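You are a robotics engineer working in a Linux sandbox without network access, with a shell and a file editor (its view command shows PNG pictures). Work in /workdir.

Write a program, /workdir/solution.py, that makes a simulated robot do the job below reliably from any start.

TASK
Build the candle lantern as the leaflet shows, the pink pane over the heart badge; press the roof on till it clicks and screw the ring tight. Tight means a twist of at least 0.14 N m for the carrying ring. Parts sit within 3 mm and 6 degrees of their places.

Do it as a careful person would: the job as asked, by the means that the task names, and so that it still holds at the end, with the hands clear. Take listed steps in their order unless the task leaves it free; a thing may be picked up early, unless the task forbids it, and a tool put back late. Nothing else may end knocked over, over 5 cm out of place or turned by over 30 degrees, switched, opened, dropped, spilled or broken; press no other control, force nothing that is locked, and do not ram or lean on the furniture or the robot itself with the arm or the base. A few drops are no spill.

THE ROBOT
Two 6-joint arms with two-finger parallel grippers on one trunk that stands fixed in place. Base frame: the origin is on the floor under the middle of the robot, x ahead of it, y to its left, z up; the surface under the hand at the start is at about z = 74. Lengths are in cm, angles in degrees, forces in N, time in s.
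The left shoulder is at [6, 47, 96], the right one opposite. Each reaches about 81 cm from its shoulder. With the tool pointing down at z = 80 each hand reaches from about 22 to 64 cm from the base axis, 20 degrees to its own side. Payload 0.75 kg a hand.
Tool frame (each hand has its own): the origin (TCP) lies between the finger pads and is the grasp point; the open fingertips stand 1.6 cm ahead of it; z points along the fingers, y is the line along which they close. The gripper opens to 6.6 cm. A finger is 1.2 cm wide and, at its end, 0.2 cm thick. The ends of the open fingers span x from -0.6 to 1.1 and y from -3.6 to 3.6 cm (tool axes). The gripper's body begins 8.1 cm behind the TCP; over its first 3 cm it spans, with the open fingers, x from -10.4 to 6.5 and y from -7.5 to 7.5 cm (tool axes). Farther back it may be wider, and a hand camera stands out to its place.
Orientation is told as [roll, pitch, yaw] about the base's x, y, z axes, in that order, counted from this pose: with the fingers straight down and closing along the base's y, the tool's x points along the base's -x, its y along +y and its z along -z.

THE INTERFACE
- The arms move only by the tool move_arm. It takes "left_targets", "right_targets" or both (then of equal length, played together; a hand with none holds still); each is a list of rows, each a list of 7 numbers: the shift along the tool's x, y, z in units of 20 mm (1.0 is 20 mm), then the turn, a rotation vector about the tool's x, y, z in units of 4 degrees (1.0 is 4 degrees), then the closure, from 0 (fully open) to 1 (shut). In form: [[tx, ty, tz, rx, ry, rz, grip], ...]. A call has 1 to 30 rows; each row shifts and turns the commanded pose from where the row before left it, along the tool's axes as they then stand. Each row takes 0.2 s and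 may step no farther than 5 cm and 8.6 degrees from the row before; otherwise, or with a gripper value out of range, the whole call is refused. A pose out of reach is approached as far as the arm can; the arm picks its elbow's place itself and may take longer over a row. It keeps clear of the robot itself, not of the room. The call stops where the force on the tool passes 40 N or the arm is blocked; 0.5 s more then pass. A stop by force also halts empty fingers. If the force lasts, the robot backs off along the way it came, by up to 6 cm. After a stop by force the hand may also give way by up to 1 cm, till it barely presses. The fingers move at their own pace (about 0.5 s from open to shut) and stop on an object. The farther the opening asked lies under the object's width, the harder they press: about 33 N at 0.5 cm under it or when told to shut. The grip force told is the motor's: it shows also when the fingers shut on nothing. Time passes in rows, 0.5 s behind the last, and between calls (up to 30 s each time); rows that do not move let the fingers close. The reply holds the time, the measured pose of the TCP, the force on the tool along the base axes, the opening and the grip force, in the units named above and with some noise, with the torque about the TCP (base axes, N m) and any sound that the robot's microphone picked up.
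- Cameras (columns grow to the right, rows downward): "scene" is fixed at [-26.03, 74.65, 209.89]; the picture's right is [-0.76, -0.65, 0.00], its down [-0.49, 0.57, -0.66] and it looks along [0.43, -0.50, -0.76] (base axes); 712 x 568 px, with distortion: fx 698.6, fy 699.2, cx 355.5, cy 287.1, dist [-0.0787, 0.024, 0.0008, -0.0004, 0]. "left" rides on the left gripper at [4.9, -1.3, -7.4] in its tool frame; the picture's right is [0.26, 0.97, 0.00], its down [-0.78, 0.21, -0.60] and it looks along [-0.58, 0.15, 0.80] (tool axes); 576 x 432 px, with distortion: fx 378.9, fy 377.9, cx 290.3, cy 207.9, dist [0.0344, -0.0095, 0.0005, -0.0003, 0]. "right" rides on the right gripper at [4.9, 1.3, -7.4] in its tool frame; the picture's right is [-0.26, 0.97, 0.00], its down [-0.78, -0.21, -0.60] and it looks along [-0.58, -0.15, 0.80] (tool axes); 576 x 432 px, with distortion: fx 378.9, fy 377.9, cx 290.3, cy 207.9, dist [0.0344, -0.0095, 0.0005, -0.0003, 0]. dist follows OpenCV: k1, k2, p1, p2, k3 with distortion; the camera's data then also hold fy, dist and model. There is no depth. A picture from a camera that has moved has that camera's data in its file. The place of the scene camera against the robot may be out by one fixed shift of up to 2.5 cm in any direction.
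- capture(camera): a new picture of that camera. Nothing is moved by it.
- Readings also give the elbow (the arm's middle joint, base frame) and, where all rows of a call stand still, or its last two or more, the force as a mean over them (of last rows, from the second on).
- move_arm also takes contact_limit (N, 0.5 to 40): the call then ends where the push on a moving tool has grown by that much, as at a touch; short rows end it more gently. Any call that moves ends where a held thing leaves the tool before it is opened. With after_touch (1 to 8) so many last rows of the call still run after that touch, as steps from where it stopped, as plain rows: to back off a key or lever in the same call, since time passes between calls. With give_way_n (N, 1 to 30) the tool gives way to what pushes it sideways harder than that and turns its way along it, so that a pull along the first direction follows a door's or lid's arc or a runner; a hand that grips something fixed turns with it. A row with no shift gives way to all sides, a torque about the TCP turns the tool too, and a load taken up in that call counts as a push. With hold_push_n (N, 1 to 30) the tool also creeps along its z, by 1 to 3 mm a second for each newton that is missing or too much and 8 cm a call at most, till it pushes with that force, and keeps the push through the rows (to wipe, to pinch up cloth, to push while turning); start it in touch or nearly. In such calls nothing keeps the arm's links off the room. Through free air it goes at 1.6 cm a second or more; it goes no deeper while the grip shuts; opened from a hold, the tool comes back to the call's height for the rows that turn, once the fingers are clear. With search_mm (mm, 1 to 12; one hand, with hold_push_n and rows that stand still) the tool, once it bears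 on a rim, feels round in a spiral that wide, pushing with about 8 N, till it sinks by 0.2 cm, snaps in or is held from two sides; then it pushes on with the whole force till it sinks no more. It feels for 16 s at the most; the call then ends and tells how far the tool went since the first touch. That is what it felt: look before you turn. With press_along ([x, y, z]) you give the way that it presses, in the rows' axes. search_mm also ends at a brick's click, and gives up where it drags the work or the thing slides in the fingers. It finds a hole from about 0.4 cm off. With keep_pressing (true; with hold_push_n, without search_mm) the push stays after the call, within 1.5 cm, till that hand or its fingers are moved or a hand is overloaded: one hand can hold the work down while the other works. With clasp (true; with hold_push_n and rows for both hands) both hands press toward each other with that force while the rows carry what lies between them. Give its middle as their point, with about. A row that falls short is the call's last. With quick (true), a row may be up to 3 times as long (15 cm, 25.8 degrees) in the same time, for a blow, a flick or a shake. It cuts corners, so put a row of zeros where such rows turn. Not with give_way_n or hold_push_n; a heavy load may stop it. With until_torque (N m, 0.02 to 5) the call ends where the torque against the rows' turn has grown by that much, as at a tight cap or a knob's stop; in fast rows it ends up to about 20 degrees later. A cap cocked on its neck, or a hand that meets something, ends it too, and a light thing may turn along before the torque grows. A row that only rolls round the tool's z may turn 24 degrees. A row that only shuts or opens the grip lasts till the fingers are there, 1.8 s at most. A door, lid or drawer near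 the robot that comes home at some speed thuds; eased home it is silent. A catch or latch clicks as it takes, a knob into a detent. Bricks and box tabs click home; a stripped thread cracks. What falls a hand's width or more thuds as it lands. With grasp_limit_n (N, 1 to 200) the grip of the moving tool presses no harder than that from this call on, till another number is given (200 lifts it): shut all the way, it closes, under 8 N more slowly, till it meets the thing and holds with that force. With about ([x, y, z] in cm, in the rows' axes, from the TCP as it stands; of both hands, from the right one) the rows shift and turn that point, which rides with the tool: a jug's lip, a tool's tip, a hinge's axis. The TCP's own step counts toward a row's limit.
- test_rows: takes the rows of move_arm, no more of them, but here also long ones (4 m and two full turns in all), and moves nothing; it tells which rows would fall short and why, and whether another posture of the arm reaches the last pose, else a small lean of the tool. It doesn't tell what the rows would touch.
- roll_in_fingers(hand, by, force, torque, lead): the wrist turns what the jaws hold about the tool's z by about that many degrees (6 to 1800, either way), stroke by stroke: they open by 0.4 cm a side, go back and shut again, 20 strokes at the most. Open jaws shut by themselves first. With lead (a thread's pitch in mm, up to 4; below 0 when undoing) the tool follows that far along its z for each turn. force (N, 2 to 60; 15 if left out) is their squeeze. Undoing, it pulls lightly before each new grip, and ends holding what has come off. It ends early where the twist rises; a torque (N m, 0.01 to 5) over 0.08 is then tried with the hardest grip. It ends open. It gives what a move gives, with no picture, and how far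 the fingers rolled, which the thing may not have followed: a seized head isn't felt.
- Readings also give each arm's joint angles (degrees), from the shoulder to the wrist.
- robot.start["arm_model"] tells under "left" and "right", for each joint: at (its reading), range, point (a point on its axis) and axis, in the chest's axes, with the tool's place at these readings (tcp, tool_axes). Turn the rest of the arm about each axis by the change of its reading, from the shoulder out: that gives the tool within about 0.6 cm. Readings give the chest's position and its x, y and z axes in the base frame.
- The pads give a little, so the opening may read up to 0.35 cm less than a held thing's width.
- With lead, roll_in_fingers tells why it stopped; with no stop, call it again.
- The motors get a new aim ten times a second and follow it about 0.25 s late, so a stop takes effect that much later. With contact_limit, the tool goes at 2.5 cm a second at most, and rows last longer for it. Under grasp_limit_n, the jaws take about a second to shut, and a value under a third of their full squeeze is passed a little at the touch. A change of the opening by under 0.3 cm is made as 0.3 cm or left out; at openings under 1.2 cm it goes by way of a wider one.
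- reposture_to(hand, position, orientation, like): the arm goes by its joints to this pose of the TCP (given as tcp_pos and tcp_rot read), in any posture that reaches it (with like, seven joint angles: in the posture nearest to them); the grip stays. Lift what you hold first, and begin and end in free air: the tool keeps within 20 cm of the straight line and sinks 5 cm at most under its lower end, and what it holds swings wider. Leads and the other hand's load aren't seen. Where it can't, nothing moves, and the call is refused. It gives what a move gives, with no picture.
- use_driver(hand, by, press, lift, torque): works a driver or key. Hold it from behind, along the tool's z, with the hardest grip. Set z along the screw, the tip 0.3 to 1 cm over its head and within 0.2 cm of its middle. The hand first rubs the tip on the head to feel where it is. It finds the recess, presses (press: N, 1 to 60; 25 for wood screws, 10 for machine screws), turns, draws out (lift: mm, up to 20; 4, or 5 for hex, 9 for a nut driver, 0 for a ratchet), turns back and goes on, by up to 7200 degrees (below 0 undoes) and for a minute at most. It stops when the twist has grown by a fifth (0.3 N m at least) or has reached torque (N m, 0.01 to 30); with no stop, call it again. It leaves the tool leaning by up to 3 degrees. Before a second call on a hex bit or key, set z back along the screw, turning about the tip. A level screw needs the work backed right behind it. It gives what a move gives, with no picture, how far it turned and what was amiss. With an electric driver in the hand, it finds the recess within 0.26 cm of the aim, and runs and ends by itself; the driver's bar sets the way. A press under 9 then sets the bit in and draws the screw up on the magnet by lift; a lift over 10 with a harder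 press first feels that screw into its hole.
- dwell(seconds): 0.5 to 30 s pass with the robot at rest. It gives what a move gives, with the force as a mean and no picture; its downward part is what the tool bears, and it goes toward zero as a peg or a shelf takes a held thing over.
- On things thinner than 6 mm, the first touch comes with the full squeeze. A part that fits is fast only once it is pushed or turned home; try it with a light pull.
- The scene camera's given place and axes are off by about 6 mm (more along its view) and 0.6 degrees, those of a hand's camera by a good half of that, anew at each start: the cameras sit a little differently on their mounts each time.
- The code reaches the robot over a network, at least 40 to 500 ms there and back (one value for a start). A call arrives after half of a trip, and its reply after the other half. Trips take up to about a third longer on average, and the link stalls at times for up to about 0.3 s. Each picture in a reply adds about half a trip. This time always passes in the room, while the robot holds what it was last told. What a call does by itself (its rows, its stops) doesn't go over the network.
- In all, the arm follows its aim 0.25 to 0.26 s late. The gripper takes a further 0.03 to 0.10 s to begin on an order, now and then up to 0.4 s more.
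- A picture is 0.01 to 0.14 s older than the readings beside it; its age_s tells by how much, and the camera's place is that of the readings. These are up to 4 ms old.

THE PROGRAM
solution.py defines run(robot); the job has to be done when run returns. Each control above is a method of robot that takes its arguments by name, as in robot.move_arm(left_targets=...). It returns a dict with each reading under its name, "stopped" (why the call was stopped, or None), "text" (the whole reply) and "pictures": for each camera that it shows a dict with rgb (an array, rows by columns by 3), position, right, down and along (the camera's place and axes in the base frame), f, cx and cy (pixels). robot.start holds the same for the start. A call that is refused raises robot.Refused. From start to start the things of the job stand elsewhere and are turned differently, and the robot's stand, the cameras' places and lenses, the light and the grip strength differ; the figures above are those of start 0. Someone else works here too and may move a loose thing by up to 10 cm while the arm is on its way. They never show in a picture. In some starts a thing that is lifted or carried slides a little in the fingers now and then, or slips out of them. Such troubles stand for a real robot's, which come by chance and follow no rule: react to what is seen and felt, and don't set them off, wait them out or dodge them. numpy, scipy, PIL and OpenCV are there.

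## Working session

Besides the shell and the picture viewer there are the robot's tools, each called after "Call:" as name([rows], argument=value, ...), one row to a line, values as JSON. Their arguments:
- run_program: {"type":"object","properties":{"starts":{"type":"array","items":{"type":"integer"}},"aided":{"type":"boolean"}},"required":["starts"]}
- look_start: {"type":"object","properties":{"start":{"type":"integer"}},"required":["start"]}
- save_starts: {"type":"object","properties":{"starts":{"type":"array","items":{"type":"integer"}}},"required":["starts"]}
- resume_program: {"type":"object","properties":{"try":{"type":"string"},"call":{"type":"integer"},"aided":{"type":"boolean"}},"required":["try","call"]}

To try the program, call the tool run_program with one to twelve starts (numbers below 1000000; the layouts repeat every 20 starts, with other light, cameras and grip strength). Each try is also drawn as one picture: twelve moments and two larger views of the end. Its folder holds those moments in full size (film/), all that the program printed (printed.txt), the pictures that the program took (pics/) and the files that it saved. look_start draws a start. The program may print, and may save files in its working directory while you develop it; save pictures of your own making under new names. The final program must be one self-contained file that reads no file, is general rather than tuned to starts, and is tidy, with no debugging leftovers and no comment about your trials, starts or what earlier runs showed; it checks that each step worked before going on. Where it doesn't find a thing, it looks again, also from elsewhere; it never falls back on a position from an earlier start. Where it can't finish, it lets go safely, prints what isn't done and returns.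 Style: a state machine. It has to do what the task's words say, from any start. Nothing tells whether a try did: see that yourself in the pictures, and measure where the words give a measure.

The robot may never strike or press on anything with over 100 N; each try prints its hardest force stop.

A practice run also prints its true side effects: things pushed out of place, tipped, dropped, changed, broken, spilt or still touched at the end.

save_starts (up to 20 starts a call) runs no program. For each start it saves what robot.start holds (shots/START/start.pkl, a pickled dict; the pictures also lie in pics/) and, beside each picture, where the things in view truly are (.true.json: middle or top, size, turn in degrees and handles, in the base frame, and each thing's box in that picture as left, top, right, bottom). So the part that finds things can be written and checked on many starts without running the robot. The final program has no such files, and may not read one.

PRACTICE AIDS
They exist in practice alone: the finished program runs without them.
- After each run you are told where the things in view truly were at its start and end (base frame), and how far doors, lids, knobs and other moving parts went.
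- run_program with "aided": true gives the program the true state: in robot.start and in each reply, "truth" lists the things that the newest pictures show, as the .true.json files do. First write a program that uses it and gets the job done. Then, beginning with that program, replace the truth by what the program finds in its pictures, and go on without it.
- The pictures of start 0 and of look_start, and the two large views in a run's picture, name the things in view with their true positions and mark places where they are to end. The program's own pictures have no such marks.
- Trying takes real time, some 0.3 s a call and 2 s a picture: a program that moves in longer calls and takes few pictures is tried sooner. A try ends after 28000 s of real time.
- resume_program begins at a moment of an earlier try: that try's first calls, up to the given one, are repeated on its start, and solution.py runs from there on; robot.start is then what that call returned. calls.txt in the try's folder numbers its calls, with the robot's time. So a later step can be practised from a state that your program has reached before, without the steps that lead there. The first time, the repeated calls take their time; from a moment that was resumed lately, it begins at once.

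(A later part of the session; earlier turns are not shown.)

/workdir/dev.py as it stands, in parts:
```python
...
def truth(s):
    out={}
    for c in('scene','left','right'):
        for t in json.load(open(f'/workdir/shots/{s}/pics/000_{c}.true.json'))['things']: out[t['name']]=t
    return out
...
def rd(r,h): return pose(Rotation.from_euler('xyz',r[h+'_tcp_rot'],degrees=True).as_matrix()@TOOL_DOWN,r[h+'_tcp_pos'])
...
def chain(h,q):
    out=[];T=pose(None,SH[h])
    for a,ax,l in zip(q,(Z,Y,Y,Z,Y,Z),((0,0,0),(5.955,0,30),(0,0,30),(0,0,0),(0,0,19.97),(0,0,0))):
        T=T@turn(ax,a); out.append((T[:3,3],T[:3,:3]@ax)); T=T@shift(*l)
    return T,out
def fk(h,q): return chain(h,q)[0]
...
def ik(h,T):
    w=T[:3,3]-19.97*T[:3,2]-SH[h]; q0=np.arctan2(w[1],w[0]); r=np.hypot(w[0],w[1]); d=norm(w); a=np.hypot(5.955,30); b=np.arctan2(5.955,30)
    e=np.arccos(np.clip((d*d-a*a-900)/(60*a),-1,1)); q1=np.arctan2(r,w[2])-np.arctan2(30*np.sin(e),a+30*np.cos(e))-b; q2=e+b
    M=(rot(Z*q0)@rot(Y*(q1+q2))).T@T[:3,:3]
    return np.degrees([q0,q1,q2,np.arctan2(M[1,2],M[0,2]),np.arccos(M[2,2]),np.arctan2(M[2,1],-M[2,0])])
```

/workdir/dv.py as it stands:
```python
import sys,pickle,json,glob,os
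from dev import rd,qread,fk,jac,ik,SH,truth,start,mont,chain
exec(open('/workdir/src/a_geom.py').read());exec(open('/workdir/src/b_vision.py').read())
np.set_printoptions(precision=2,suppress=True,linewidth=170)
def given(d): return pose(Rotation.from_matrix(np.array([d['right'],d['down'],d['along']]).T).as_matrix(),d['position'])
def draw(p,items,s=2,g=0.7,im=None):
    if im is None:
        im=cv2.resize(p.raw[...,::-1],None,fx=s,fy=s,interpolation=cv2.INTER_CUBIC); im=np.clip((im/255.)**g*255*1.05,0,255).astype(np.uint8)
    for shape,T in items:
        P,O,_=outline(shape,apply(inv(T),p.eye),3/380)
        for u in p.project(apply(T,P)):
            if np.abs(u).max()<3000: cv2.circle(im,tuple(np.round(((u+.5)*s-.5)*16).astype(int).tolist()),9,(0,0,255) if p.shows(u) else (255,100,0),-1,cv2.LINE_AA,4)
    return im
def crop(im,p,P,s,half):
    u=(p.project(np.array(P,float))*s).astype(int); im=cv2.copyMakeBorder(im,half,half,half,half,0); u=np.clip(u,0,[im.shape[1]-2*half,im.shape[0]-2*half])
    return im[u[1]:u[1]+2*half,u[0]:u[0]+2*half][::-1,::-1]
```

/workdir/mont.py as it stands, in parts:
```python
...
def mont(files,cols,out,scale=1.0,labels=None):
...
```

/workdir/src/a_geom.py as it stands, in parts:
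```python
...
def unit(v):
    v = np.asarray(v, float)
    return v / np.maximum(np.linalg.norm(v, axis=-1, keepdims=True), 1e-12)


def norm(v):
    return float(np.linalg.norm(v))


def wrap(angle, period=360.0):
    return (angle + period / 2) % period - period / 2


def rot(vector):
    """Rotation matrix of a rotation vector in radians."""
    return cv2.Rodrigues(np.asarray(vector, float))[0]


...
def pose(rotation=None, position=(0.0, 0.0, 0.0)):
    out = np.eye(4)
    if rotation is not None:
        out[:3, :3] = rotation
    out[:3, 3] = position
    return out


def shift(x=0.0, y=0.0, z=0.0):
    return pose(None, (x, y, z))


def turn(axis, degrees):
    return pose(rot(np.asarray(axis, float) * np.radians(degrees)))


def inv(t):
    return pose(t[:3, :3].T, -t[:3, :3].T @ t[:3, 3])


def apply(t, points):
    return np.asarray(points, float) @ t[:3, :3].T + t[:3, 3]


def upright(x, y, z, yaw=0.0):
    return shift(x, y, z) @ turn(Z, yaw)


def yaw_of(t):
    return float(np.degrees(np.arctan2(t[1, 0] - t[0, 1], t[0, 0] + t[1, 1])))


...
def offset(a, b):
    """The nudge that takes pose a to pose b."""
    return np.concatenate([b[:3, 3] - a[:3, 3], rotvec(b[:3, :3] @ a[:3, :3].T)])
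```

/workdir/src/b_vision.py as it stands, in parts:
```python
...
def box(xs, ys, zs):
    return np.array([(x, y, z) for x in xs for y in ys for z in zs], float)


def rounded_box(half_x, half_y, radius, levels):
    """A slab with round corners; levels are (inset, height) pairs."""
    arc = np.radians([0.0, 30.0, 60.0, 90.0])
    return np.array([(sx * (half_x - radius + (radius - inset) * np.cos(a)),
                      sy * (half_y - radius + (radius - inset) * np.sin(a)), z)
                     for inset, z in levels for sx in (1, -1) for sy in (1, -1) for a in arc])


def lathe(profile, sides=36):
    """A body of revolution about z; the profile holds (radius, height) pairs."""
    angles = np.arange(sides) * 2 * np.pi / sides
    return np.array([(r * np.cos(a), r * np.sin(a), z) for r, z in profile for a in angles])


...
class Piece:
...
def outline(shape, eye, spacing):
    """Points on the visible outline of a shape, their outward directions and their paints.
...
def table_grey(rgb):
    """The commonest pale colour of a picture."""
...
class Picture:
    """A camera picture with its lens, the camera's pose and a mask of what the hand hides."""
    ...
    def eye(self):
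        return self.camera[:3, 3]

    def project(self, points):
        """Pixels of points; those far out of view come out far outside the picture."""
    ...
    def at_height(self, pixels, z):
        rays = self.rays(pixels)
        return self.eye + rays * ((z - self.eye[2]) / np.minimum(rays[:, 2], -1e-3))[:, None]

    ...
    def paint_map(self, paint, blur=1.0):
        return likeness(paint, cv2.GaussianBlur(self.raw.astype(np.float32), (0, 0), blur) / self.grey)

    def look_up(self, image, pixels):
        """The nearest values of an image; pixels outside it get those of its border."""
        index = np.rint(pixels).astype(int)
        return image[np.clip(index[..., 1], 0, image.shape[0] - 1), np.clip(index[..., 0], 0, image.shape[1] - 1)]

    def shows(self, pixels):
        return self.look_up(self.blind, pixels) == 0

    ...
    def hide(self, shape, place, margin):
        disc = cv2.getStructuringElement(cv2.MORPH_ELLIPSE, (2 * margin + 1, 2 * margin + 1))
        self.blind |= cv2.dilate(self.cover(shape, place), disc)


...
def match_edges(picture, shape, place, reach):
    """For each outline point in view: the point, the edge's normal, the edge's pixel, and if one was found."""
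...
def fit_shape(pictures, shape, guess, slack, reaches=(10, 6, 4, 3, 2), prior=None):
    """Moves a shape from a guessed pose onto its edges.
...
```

View /workdir/v/a.png

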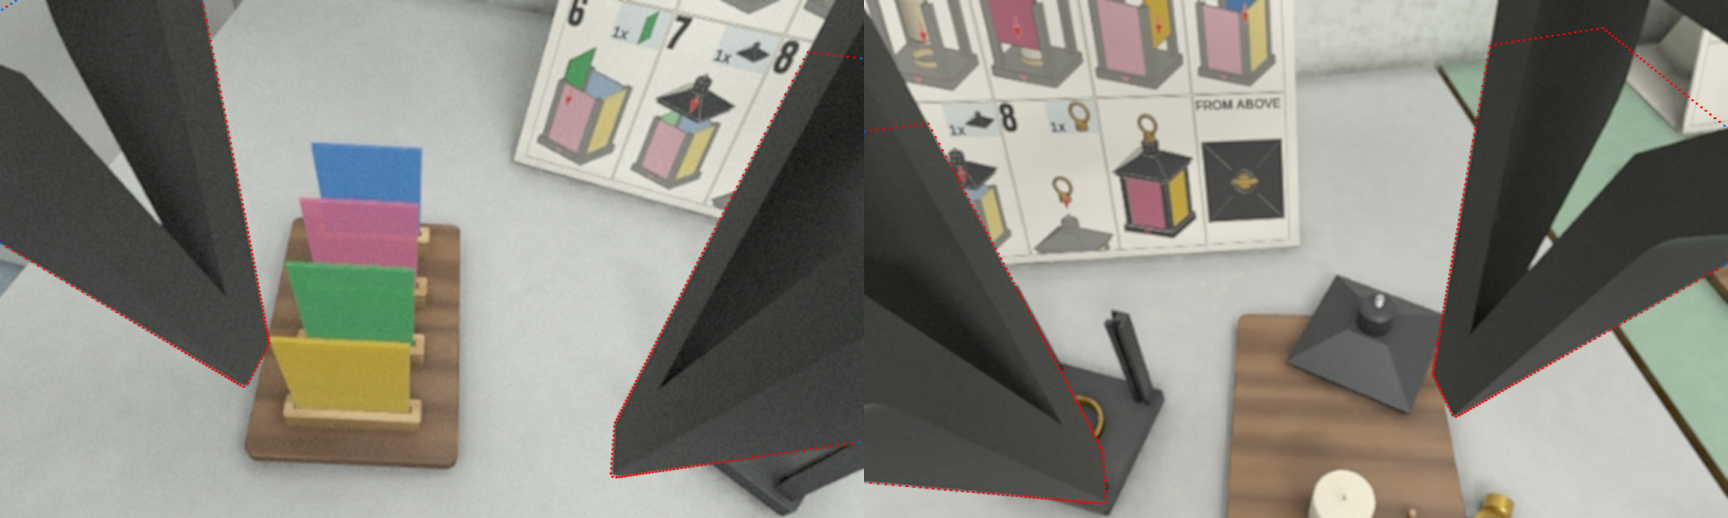

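```bash
cd /workdir; cat >> src/b_vision.py <<'E'

def seeds(picture, paint, height, size, area, count):
    """The places at a height, within an area (x0, x1, y0, y1), round which most of a paint is seen."""
    grid = np.stack(np.meshgrid(np.arange(area[0], area[1], 0.4), np.arange(area[2], area[3], 0.4), [height]), -1)
    pixels = picture.project(grid[:, :, 0])
    painted = picture.look_up(picture.paint_map(paint), pixels) * picture.shows(pixels)
    amount = cv2.GaussianBlur(painted.astype(np.float32), (0, 0), size / 3 / 0.4, borderType=cv2.BORDER_CONSTANT)
    peaks = np.argwhere((amount == cv2.dilate(amount, np.ones((7, 7)))) & (amount > 0.05))
    return [grid[row, column, 0] for row, column in sorted(peaks, key=lambda p: -amount[p[0], p[1]])[:count]]


def hunt(picture, shape, guesses, radius):
    """Slides each guessed pose over the table by up to a radius; returns (score, pose) pairs, best first."""
    maps, results = {}, []
    for guess in guesses:
        points, outward, paints = outline(shape, apply(inv(guess), picture.eye), 6.0 / picture.focal[0])
        if len(points) < 8:
            continue
        pixels = picture.project(apply(guess, points))
        normals = 2.5 * unit(picture.project(apply(guess, points + 0.01 * outward)) - pixels)
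        span = radius * picture.focal[0] / norm(guess[:3, 3] - picture.eye)
        steps = np.linspace(-span, span, 2 * int(min(span / 2.5, 12)) + 1)
        slides = np.stack(np.meshgrid(steps, steps), -1).reshape(-1, 1, 2)
        score = np.zeros(len(slides))
        for paint in set(paints):
            if paint not in maps:
                maps[paint] = cv2.GaussianBlur(picture.paint_map(paint), (0, 0), 1.5)
            at, normal = pixels[paints == paint] + slides, normals[paints == paint]
            step = picture.look_up(maps[paint], at - normal) - picture.look_up(maps[paint], at + normal)
            score += np.sum(np.maximum(step, 0.0) * picture.shows(at), axis=1)
        middle = apply(guess, points.mean(0))
        moved = picture.at_height(picture.project(middle) + slides[np.argmax(score), 0], middle[2])[0]
        results.append((score.max() / len(points), pose(None, moved - middle) @ guess))
    return sorted(results, key=lambda result: -result[0])

E
cat >> dv.py <<'E'
def finger_shape(op):
    V=np.r_[box((-.165,.853),(0,.075),(1.6,)),[(-2.04,.48,-4.07),(2.07,.3,-4.07),(-2.04,2.27,-4.07),(2.07,2.27,-4.07)]]
    return [Piece((V+[0,op/2,0])*[1,s,1],'black') for s in(1,-1)]
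def knuckles(op):
    V=np.r_[box((-2.1,2.1),(.3,2.3),(-4.0,)),box((-2.6,2.62),(.3,2.3),(-4.9,-6.0)),box((-2,1.8),(.3,2.3),(-8.1,))]
    return [Piece((V+[0,op/2,0])*[1,s,1],None) for s in(1,-1)]
def load(run):
    """pictures of a probe run with finger-calibrated mounts: list of (hand, Picture, reading)"""
    log=pickle.load(open(f'/workdir/runs/{run}/log.pkl','rb')); out=[]; last=log[0][2]; M={}
    for n,k,r in log:
        if 'left_tcp_pos' in r: last=r
        for h,d in r.get('pictures',{}).items():
            if h!='scene': out.append((h,d,last))
    res=[]
    for h in('left','right'):
        m=inv(rd(log[0][2],h))@given(log[0][2]['pictures'][h])
        ps=[Picture(d,m,table_grey(d['rgb'])) for hh,d,l in out if hh==h and l[h+'_opening']>6.5][:6]
        f=fit_shape(ps,finger_shape(6.59),np.eye(4),np.array([.3,.3,.3,.35,.35,.35]),(20,14,8,5,3,2)); M[h]=inv(f.place)@m
        g=np.median([p.grey for p in ps],0)
        for hh,d,l in out:
            if hh==h:
                p=Picture(d,given(d)@inv(m)@M[h],g); p.tool=given(d)@inv(m); p.mount=M[h]; op=l[h+'_opening']; p.hide(finger_shape(op)+knuckles(op),p.tool,3); res.append((h,p,l))
    return res
def fit_dims(fn,v,data,reaches,sig,slack=np.array([3,3,3,10,10,10.])):
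    """data: list of [picture, place]; fn(v)-> list of (corners, paint)"""
    v=np.array(v,float);v0=v.copy();n=len(v)
    for reach in reaches:
        parts=fn(v); S=[Piece(*x) for x in parts]; V0=np.concatenate([x[0] for x in parts])
        dV=np.array([(np.concatenate([x[0] for x in fn(v+np.eye(n)[k]*1e-4)])-V0)/1e-4 for k in range(n)])
        pairs=[];o=0
        for c,_ in parts:
            hs=ConvexHull(c).simplices; pairs+=list({tuple(sorted((a+o,b+o))) for s in hs for a,b in((s[0],s[1]),(s[1],s[2]),(s[0],s[2]))}); o+=len(c)
        pairs=np.array(pairs);A=V0[pairs[:,0]];B=V0[pairs[:,1]]
        H=np.diag(1/np.array(sig,float)**2); g=H@(v0-v); sup=[]
        for d in data:
            f=fit_shape([d[0]],S,d[1],slack,(reach,)); d[1]=T=f.place; p=d[0]; sup.append(f.support)
            P,nn,e,ok=match_edges(p,S,T,reach);P,nn,e=P[ok],nn[ok],e[ok]
            if len(P)<10: continue
            t=np.clip(((P[:,None]-A)*(B-A)).sum(2)/((B-A)**2).sum(1),0,1); k=np.linalg.norm(A+t[...,None]*(B-A)-P[:,None],axis=2).argmin(1); t=t[np.arange(len(k)),k][:,None]
            W=apply(T,P);u=p.project(W);pull=np.stack([((p.project(W+1e-3*a)-u)*nn).sum(1) for a in np.eye(3)],1)*1e3
            Jp=np.c_[pull,np.cross(W-T[:3,3],pull)]; Jd=np.einsum('knc,nc->nk',(dV[:,pairs[k,0]]*(1-t)+dV[:,pairs[k,1]]*t)@T[:3,:3].T,pull)
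            r=((e-u)*nn).sum(1);w=1/(1+(r/(reach/5))**2)
            Hpp=Jp.T*w@Jp+np.diag(1/np.r_[slack[:3],np.radians(slack[3:])]**2);Hdp=Jd.T*w@Jp
            H+=Jd.T*w@Jd-Hdp@np.linalg.solve(Hpp,Hdp.T); g+=Jd.T@(w*r)-Hdp@np.linalg.solve(Hpp,Jp.T@(w*r))
        v=v+np.linalg.solve(H,g); print(reach,v.round(3).tolist(),'sup %.2f'%np.mean(sup))
    return v
E
cat > t11.py <<'E'
from dv import *
def frame(v):
    hb,zb,ch,po,pi,H,ro,zr,rad=v
    out=[(rounded_box(hb,hb,rad,[(ch,0),(0,ch),(0,zb-ch),(ch,zb)]),'black')]
    for sx in(1,-1):
        for sy in(1,-1): out.append((box((sx*pi,sx*po),(sy*pi,sy*po),(zb,H)),'black'))
    out.append((lathe([(ro,zb),(ro,zr-.08),(ro-.08,zr)]),'brass'))
    return out
v=[5,1.4,.12,4.5,3.3,11.8,2.23,2.4,.3]
S=[Piece(*x) for x in frame(v)]
data=[];meta=[]
for run,s in(('002_start0',0),('003_start2',2),('003_start12',12)):
    t=truth(s)['lantern frame']; F=upright(*t['centre'][:2],74,t['yaw'])
    for h,p,l in load(run):
        if not p.shows(p.project(apply(F,[0,0,2]))): continue
        t0=time.time()
        G=[upright(*c[:2],74,y) for c in seeds(p,'black',75.4,8,(18,64,-22,22),3) for y in range(0,90,15)]
        R=hunt(p,S,G,3.5)[:3]
        fits=[fit_shape([p],S,T,np.array([3,3,2,5,5,20.]),(14,10,6,4,2)) for sc,T in R]
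        if not fits: continue
        f=max(fits,key=lambda f:f.matched)
        print(s,h,np.round([r[0] for r in R],2),np.round([x.support for x in fits],2),f.matched,'%.1fs'%(time.time()-t0))
        if f.support>.5 and f.matched>150:
            T=f.place@turn(Z,90*round(wrap(t['yaw']-yaw_of(f.place))/90)); data.append([p,T]); meta.append((s,h,F,l))
v=fit_dims(frame,v,data,(3,3,2,2,2),[.001,1,1,1,1,.001,1,1,.1])
S=[Piece(*x) for x in frame(v)]
out=[]
for (p,T),(s,h,F,l) in zip(data,meta):
    f=fit_shape([p],S,T,np.array([3,3,2,5,5,20.]),(2,)); out.append((s,h,F,p.tool,p.mount,inv(p.camera)@f.place,f,p.camera))
pickle.dump([(*o[:6],o[6].information,o[6].place) for o in out],open('cal.pkl','wb'))
E
time python3 t11.py > o.txt; awk 'NR%4==0' o.txt | head -30; tail -5 o.txt
```

```text
0 left [0.29 0.15 0.15] [0.86 0.86 0.81] 336 0.2s
0 left [0.27 0.18 0.17] [0.91 0.43 0.2 ] 412 0.3s
2 left [0.25 0.24 0.13] [0.81 0.8  0.8 ] 253 0.2s
2 left [0.31 0.27 0.16] [0.81 0.81 0.28] 255 0.2s
2 left [0.37 0.33 0.19] [0.88 0.88 0.16] 306 0.2s
2 left [0.23 0.22 0.13] [0.88 0.88 0.88] 292 0.2s
2 right [0.42 0.27 0.2 ] [0.79 0.79 0.79] 316 0.2s
2 right [0.26 0.26 0.19] [0.74 0.74 0.15] 280 0.2s
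2 right [0.41 0.21 0.18] [0.93 0.93 0.93] 372 0.2s
2 right [0.29 0.26 0.17] [0.71 0.72 0.25] 306 0.2s
12 left [0.52 0.16 0.15] [0.84 0.84 0.85] 259 0.1s
12 left [0.43 0.17 0.15] [0.92 0.92 0.91] 336 0.2s
12 left [0.61 0.21 0.2 ] [0.74 0.74 0.75] 240 0.2s
12 left [0.48 0.23 0.18] [0.6  0.67 0.51] 242 0.2s
12 right [0.36 0.27 0.16] [0.74 0.66 0.67] 256 0.2s
12 right [0.44 0.25 0.16] [0.76 0.75 0.56] 243 0.2s
12 right [0.57 0.2  0.19] [0.86 0.85 0.86] 285 0.2s
12 right [0.4  0.19 0.13] [0.8  0.79 0.14] 307 0.2s
2 [5.0, 1.844, 0.332, 4.494, 3.318, 11.8, 2.241, 2.587, 0.341] sup 0.85
3 [5.0, 1.763, 0.283, 4.493, 3.315, 11.8, 2.231, 2.524, 0.336] sup 0.83
3 [5.0, 1.819, 0.316, 4.49, 3.316, 11.8, 2.232, 2.542, 0.347] sup 0.85
2 [5.0, 1.84, 0.329, 4.493, 3.318, 11.8, 2.238, 2.569, 0.343] sup 0.85
2 [5.0, 1.844, 0.332, 4.494, 3.318, 11.8, 2.241, 2.587, 0.341] sup 0.85
2 [5.0, 1.845, 0.332, 4.494, 3.319, 11.8, 2.242, 2.596, 0.34] sup 0.85
real	0m24.052s
user	0m22.754s
sys	0m1.327s
```

```bash
cd /workdir; cat > t12.py <<'E'
from dv import *
from scipy.optimize import least_squares
D=pickle.load(open('cal.pkl','rb'))
def grav(h,q):
    T,ch=chain(h,q); pts=[(ch[2][0]*.5+ch[1][0]*.5,0.8,1),(ch[2][0]*.5+ch[4][0]*.5,0.9,2),(apply(T,[-1,0,-13]),0.9,5)]
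    return np.array([sum(np.cross((p-ch[j][0])/100,-Z*m*9.81)@ch[j][1] for p,m,last in pts if j<=last) for j in range(6)])
for s in(0,2,12):
  for h in('left','right'):
    d=[x for x in D if x[0]==s and x[1]==h]
    if len(d)<5: continue
    Q=[ik(h,x[3]) for x in d]; G=[grav(h,q) for q in Q]
    true=[x[2]@inv(x[5])@inv(x[4]) for x in d]
    E=np.array([offset(x[3],t) for x,t in zip(d,true)]);E[:,3:]=np.degrees(E[:,3:])
    print(s,h,len(d),'tcp err mean',E.mean(0),'sd',E.std(0))
    dq=np.array([wrap(ik(h,t)-q) for t,q in zip(true,Q)]); print('    dq mean',dq.mean(0),'sd',dq.std(0))
    if s==12 and h=='left': print(np.c_[Q,dq])
    for name,use in(('off',range(6)),('off+base',range(9)),('off+base+mount',range(12)),('off+sag',[0,1,2,3,4,5,12,13,14,15]),('all',range(16))):
        use=list(use)
        def res(y,full=False):
            x=np.zeros(16);x[use]=y;r=[]
            for q,g,t in zip(Q,G,true):
                T=shift(*x[6:9])@fk(h,q+x[:6]+g*np.r_[0,x[12:16],0])@pose(rot(np.radians(x[9:12])))
                e=offset(T,t);r.append(np.r_[e[:3],np.degrees(e[3:])])
            r=np.array(r)
            return r if full else np.r_[(r/[.1,.1,.1,.3,.3,.3]).ravel(),y/3]
        o=least_squares(res,np.zeros(len(use)),loss='soft_l1'); print('   ',name,o.x,'rms',np.sqrt((res(o.x,True)**2).mean(0)))
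E
python3 t12.py
```

```text
0 left 7 tcp err mean [-0.18 -0.73 -0.77  1.08 -4.74 -4.33] sd [0.24 0.12 0.4  0.36 0.42 0.85]
    dq mean [-2.29 -0.62  2.52  4.76 -3.6   2.18] sd [0.12 1.25 2.44 0.15 1.29 0.32]
    off [-2.26  0.38  0.56  4.74 -2.43  2.15] rms [0.12 0.14 0.03 0.28 0.28 0.17]
    off+base [-1.77  0.31 -0.55  4.78 -1.48  2.64 -0.47 -0.14 -0.66] rms [0.11 0.07 0.02 0.16 0.11 0.08]
    off+base+mount [-1.78  0.36 -0.57  4.66 -1.39  1.31 -0.41 -0.13 -0.62  0.05 -0.24  1.31] rms [0.12 0.07 0.02 0.06 0.11 0.08]
    off+sag [-2.26  0.04 -0.1   4.72 -2.66  2.13  0.03  0.23 -0.58 -3.09] rms [0.1  0.09 0.03 0.3  0.32 0.18]
    all [-1.8  -0.03 -1.01  4.68 -1.49  1.3  -0.39 -0.15 -0.66  0.06 -0.21  1.3   0.03  0.16 -0.35 -1.11] rms [0.1  0.06 0.02 0.07 0.13 0.07]
2 left 15 tcp err mean [ 0.04  0.11 -0.09  0.35  0.02 -2.07] sd [0.03 0.04 0.03 0.46 0.32 0.13]
    dq mean [ 0.11  0.25 -0.31 -0.03  0.54  2.21] sd [0.08 0.22 0.4  0.16 0.35 0.11]
    off [ 0.1   0.21 -0.2  -0.02  0.46  2.21] rms [0.03 0.04 0.03 0.16 0.17 0.08]
    off+base [-0.17  0.06  0.07 -0.02  0.35  1.95  0.26  0.07  0.  ] rms [0.04 0.04 0.02 0.14 0.13 0.06]
    off+base+mount [ 0.11 -0.01  0.07 -0.05  0.36  1.11  0.04 -0.05 -0.06 -0.24 -0.07  1.11] rms [0.03 0.03 0.02 0.04 0.03 0.03]
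    off+sag [ 0.1   0.46 -0.08 -0.03  0.46  2.21 -0.03 -0.04  0.01  0.98] rms [0.04 0.03 0.02 0.15 0.15 0.07]
    all [ 0.11  0.17  0.18 -0.05  0.36  1.11  0.04 -0.04 -0.05 -0.25 -0.07  1.11 -0.02 -0.03  0.02 -0.15] rms [0.03 0.03 0.02 0.04 0.04 0.03]
2 right 16 tcp err mean [-0.23  0.19  0.42  1.47  1.49 -4.89] sd [0.06 0.08 0.12 0.91 0.67 0.19]
    dq mean [-0.27 -0.75  0.57  1.63 -0.75  4.64] sd [0.04 0.21 0.53 0.17 0.35 0.12]
    off [-0.24 -0.61  0.36  1.55 -0.63  4.72] rms [0.07 0.1  0.11 0.18 0.13 0.09]
    off+base [-0.3   0.24 -0.68  1.56 -0.48  4.68 -0.23 -0.29  0.21] rms [0.08 0.06 0.07 0.16 0.13 0.1 ]
    off+base+mount [-0.4   0.24 -0.67  1.63 -0.52  2.29 -0.29 -0.27  0.21  0.08 -0.15  2.29] rms [0.08 0.06 0.07 0.08 0.08 0.1 ]
    off+sag [-0.25 -1.5  -2.01  1.58 -0.62  4.7   0.1   0.59  0.74  0.2 ] rms [0.07 0.09 0.07 0.18 0.1  0.1 ]
    all [-0.44 -0.27 -2.49  1.63 -0.46  2.27 -0.3  -0.21  0.14  0.06 -0.12  2.27  0.05  0.46  0.23  0.91] rms [0.08 0.05 0.06 0.1  0.08 0.11]
12 left 14 tcp err mean [ 0.2   0.44 -0.11  2.99 -1.05 -1.81] sd [0.24 0.12 0.33 0.25 0.45 0.61]
    dq mean [-0.39  1.21 -2.08  2.45  3.01  1.02] sd [0.13 0.43 0.75 0.15 0.58 0.32]
[[ -62.58   45.62   37.21   -5.51  102.03  -63.17   -0.43    1.53   -2.91    2.56    3.58    0.95]
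 [ -62.12   25.78   75.41   -6.21   66.09  -88.23   -0.36    0.9    -1.45    2.4     2.77    1.18]
 [ -47.34   35.43   52.9   -26.76   84.75 -101.45   -0.59    1.72   -2.88    2.59    3.54    0.39]
 [ -55.72   27.83   71.65  -10.53   62.15 -135.46   -0.38    1.22   -1.96    2.22    3.18    1.11]
 [ -45.91   30.6    66.94  -22.69   67.89 -146.85   -0.6     1.42   -2.39    2.58    3.35    0.66]
 [ -49.32   25.56   73.88  -20.83   61.97 -132.98   -0.49    1.37   -2.11    2.4     3.27    0.82]
 [ -49.67   41.18   50.35  -22.92   84.19 -106.3    -0.57    1.77   -3.1     2.59    3.76    0.42]
 [ -64.75   36.91   50.68   -4.11   87.55  -90.78   -0.35    1.22   -2.17    2.38    3.19    1.1 ]
 [ -73.06   37.1    53.48    8.13   91.48  -66.87   -0.33    0.55   -1.04    2.54    2.35    1.22]
 [ -65.32   26.31   73.06    1.85   80.89  -26.92   -0.3     0.7    -1.14    2.62    2.33    1.18]
 [ -60.86   29.44   59.7     1.47   98.31    9.93   -0.31    1.03   -1.82    2.59    2.74    1.2 ]
 [ -54.18   25.96   70.59    0.39   85.31   48.85   -0.27    1.03   -1.62    2.39    2.48    1.32]
 [ -74.88   29.15   73.19   33.96   81.9    57.37   -0.1     0.54   -1.16    2.29    1.83    1.47]
 [ -54.73   40.51   46.76    3.12   85.13  145.17   -0.4     1.93   -3.43    2.17    3.72    1.19]]
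    off [-0.44  1.05 -1.74  2.51  2.83  1.  ] rms [0.09 0.11 0.07 0.24 0.23 0.18]
    off+base [-1.41  0.04 -0.2   2.53  2.32  0.08  1.    0.07 -0.09] rms [0.03 0.03 0.04 0.12 0.15 0.04]
    off+base+mount [-1.35  0.02 -0.21  2.45  2.35  0.08  0.97  0.04 -0.11 -0.   -0.15  0.08] rms [0.03 0.03 0.05 0.05 0.1  0.05]
    off+sag [-0.41  1.41 -2.28  2.49  2.71  1.04 -0.04  0.13 -1.16  2.27] rms [0.06 0.09 0.06 0.3  0.21 0.14]
    all [-1.34 -0.27 -2.01  2.45  2.36  0.08  0.99  0.01 -0.15 -0.01 -0.14  0.08  0.02  0.47  0.17 -0.01] rms [0.03 0.03 0.04 0.04 0.09 0.05]
12 right 15 tcp err mean [-0.31  0.28  0.36  1.93  0.3   1.14] sd [0.24 0.17 0.13 0.49 0.5  0.36]
    dq mean [-0.08 -0.99  1.21  1.61 -1.51 -1.55] sd [0.3  0.67 1.2  0.45 0.77 0.51]
    off [-0.11 -0.89  1.01  1.59 -1.47 -1.62] rms [0.19 0.16 0.09 0.33 0.3  0.12]
    off+base [-0.82 -0.05 -0.09  1.64 -1.19 -2.28 -0.78  0.03  0.16] rms [0.15 0.12 0.09 0.35 0.36 0.11]
    off+base+mount [-1.65 -0.02 -0.15  1.81 -1.18 -1.53 -1.41  0.38  0.15  0.43 -0.   -1.53] rms [0.12 0.1  0.1  0.36 0.34 0.13]
    off+sag [-0.1  -1.24  0.95  1.6  -1.42 -1.61  0.04  0.03  1.02 -0.85] rms [0.17 0.15 0.08 0.36 0.33 0.11]
    all [-1.63  0.27 -0.7   1.82 -1.21 -1.53 -1.41  0.36  0.21  0.44 -0.01 -1.53 -0.03  0.15  0.32 -0.88] rms [0.11 0.11 0.09 0.35 0.35 0.14]
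```

```bash
cd /workdir
cat > t13.py <<'E'
from dv import *
def z(f,x,y,w,h,s,g=.55):
    i=cv2.imread(f)[::-1,::-1][y:y+h,x:x+w]; i=cv2.resize(i,None,fx=s,fy=s,interpolation=cv2.INTER_CUBIC); return np.clip((i/255.)**g*290,0,255).astype(np.uint8)
r='runs/002_start0/pics/'
mont([z(r+'030_right.png',240,215,150,110,3),z(r+'037_right.png',100,30,225,165,2),z(r+'033_right.png',345,70,150,110,3),z(r+'035_right.png',220,215,150,110,3,.8),z('shots/9/pics/000_right.png',490,255,86,62,5.2,.8),z(r+'008_left.png',0,220,150,110,3,.9)],3,'v/a.png')
E
python3 t13.py
```

```text
(no output)
```

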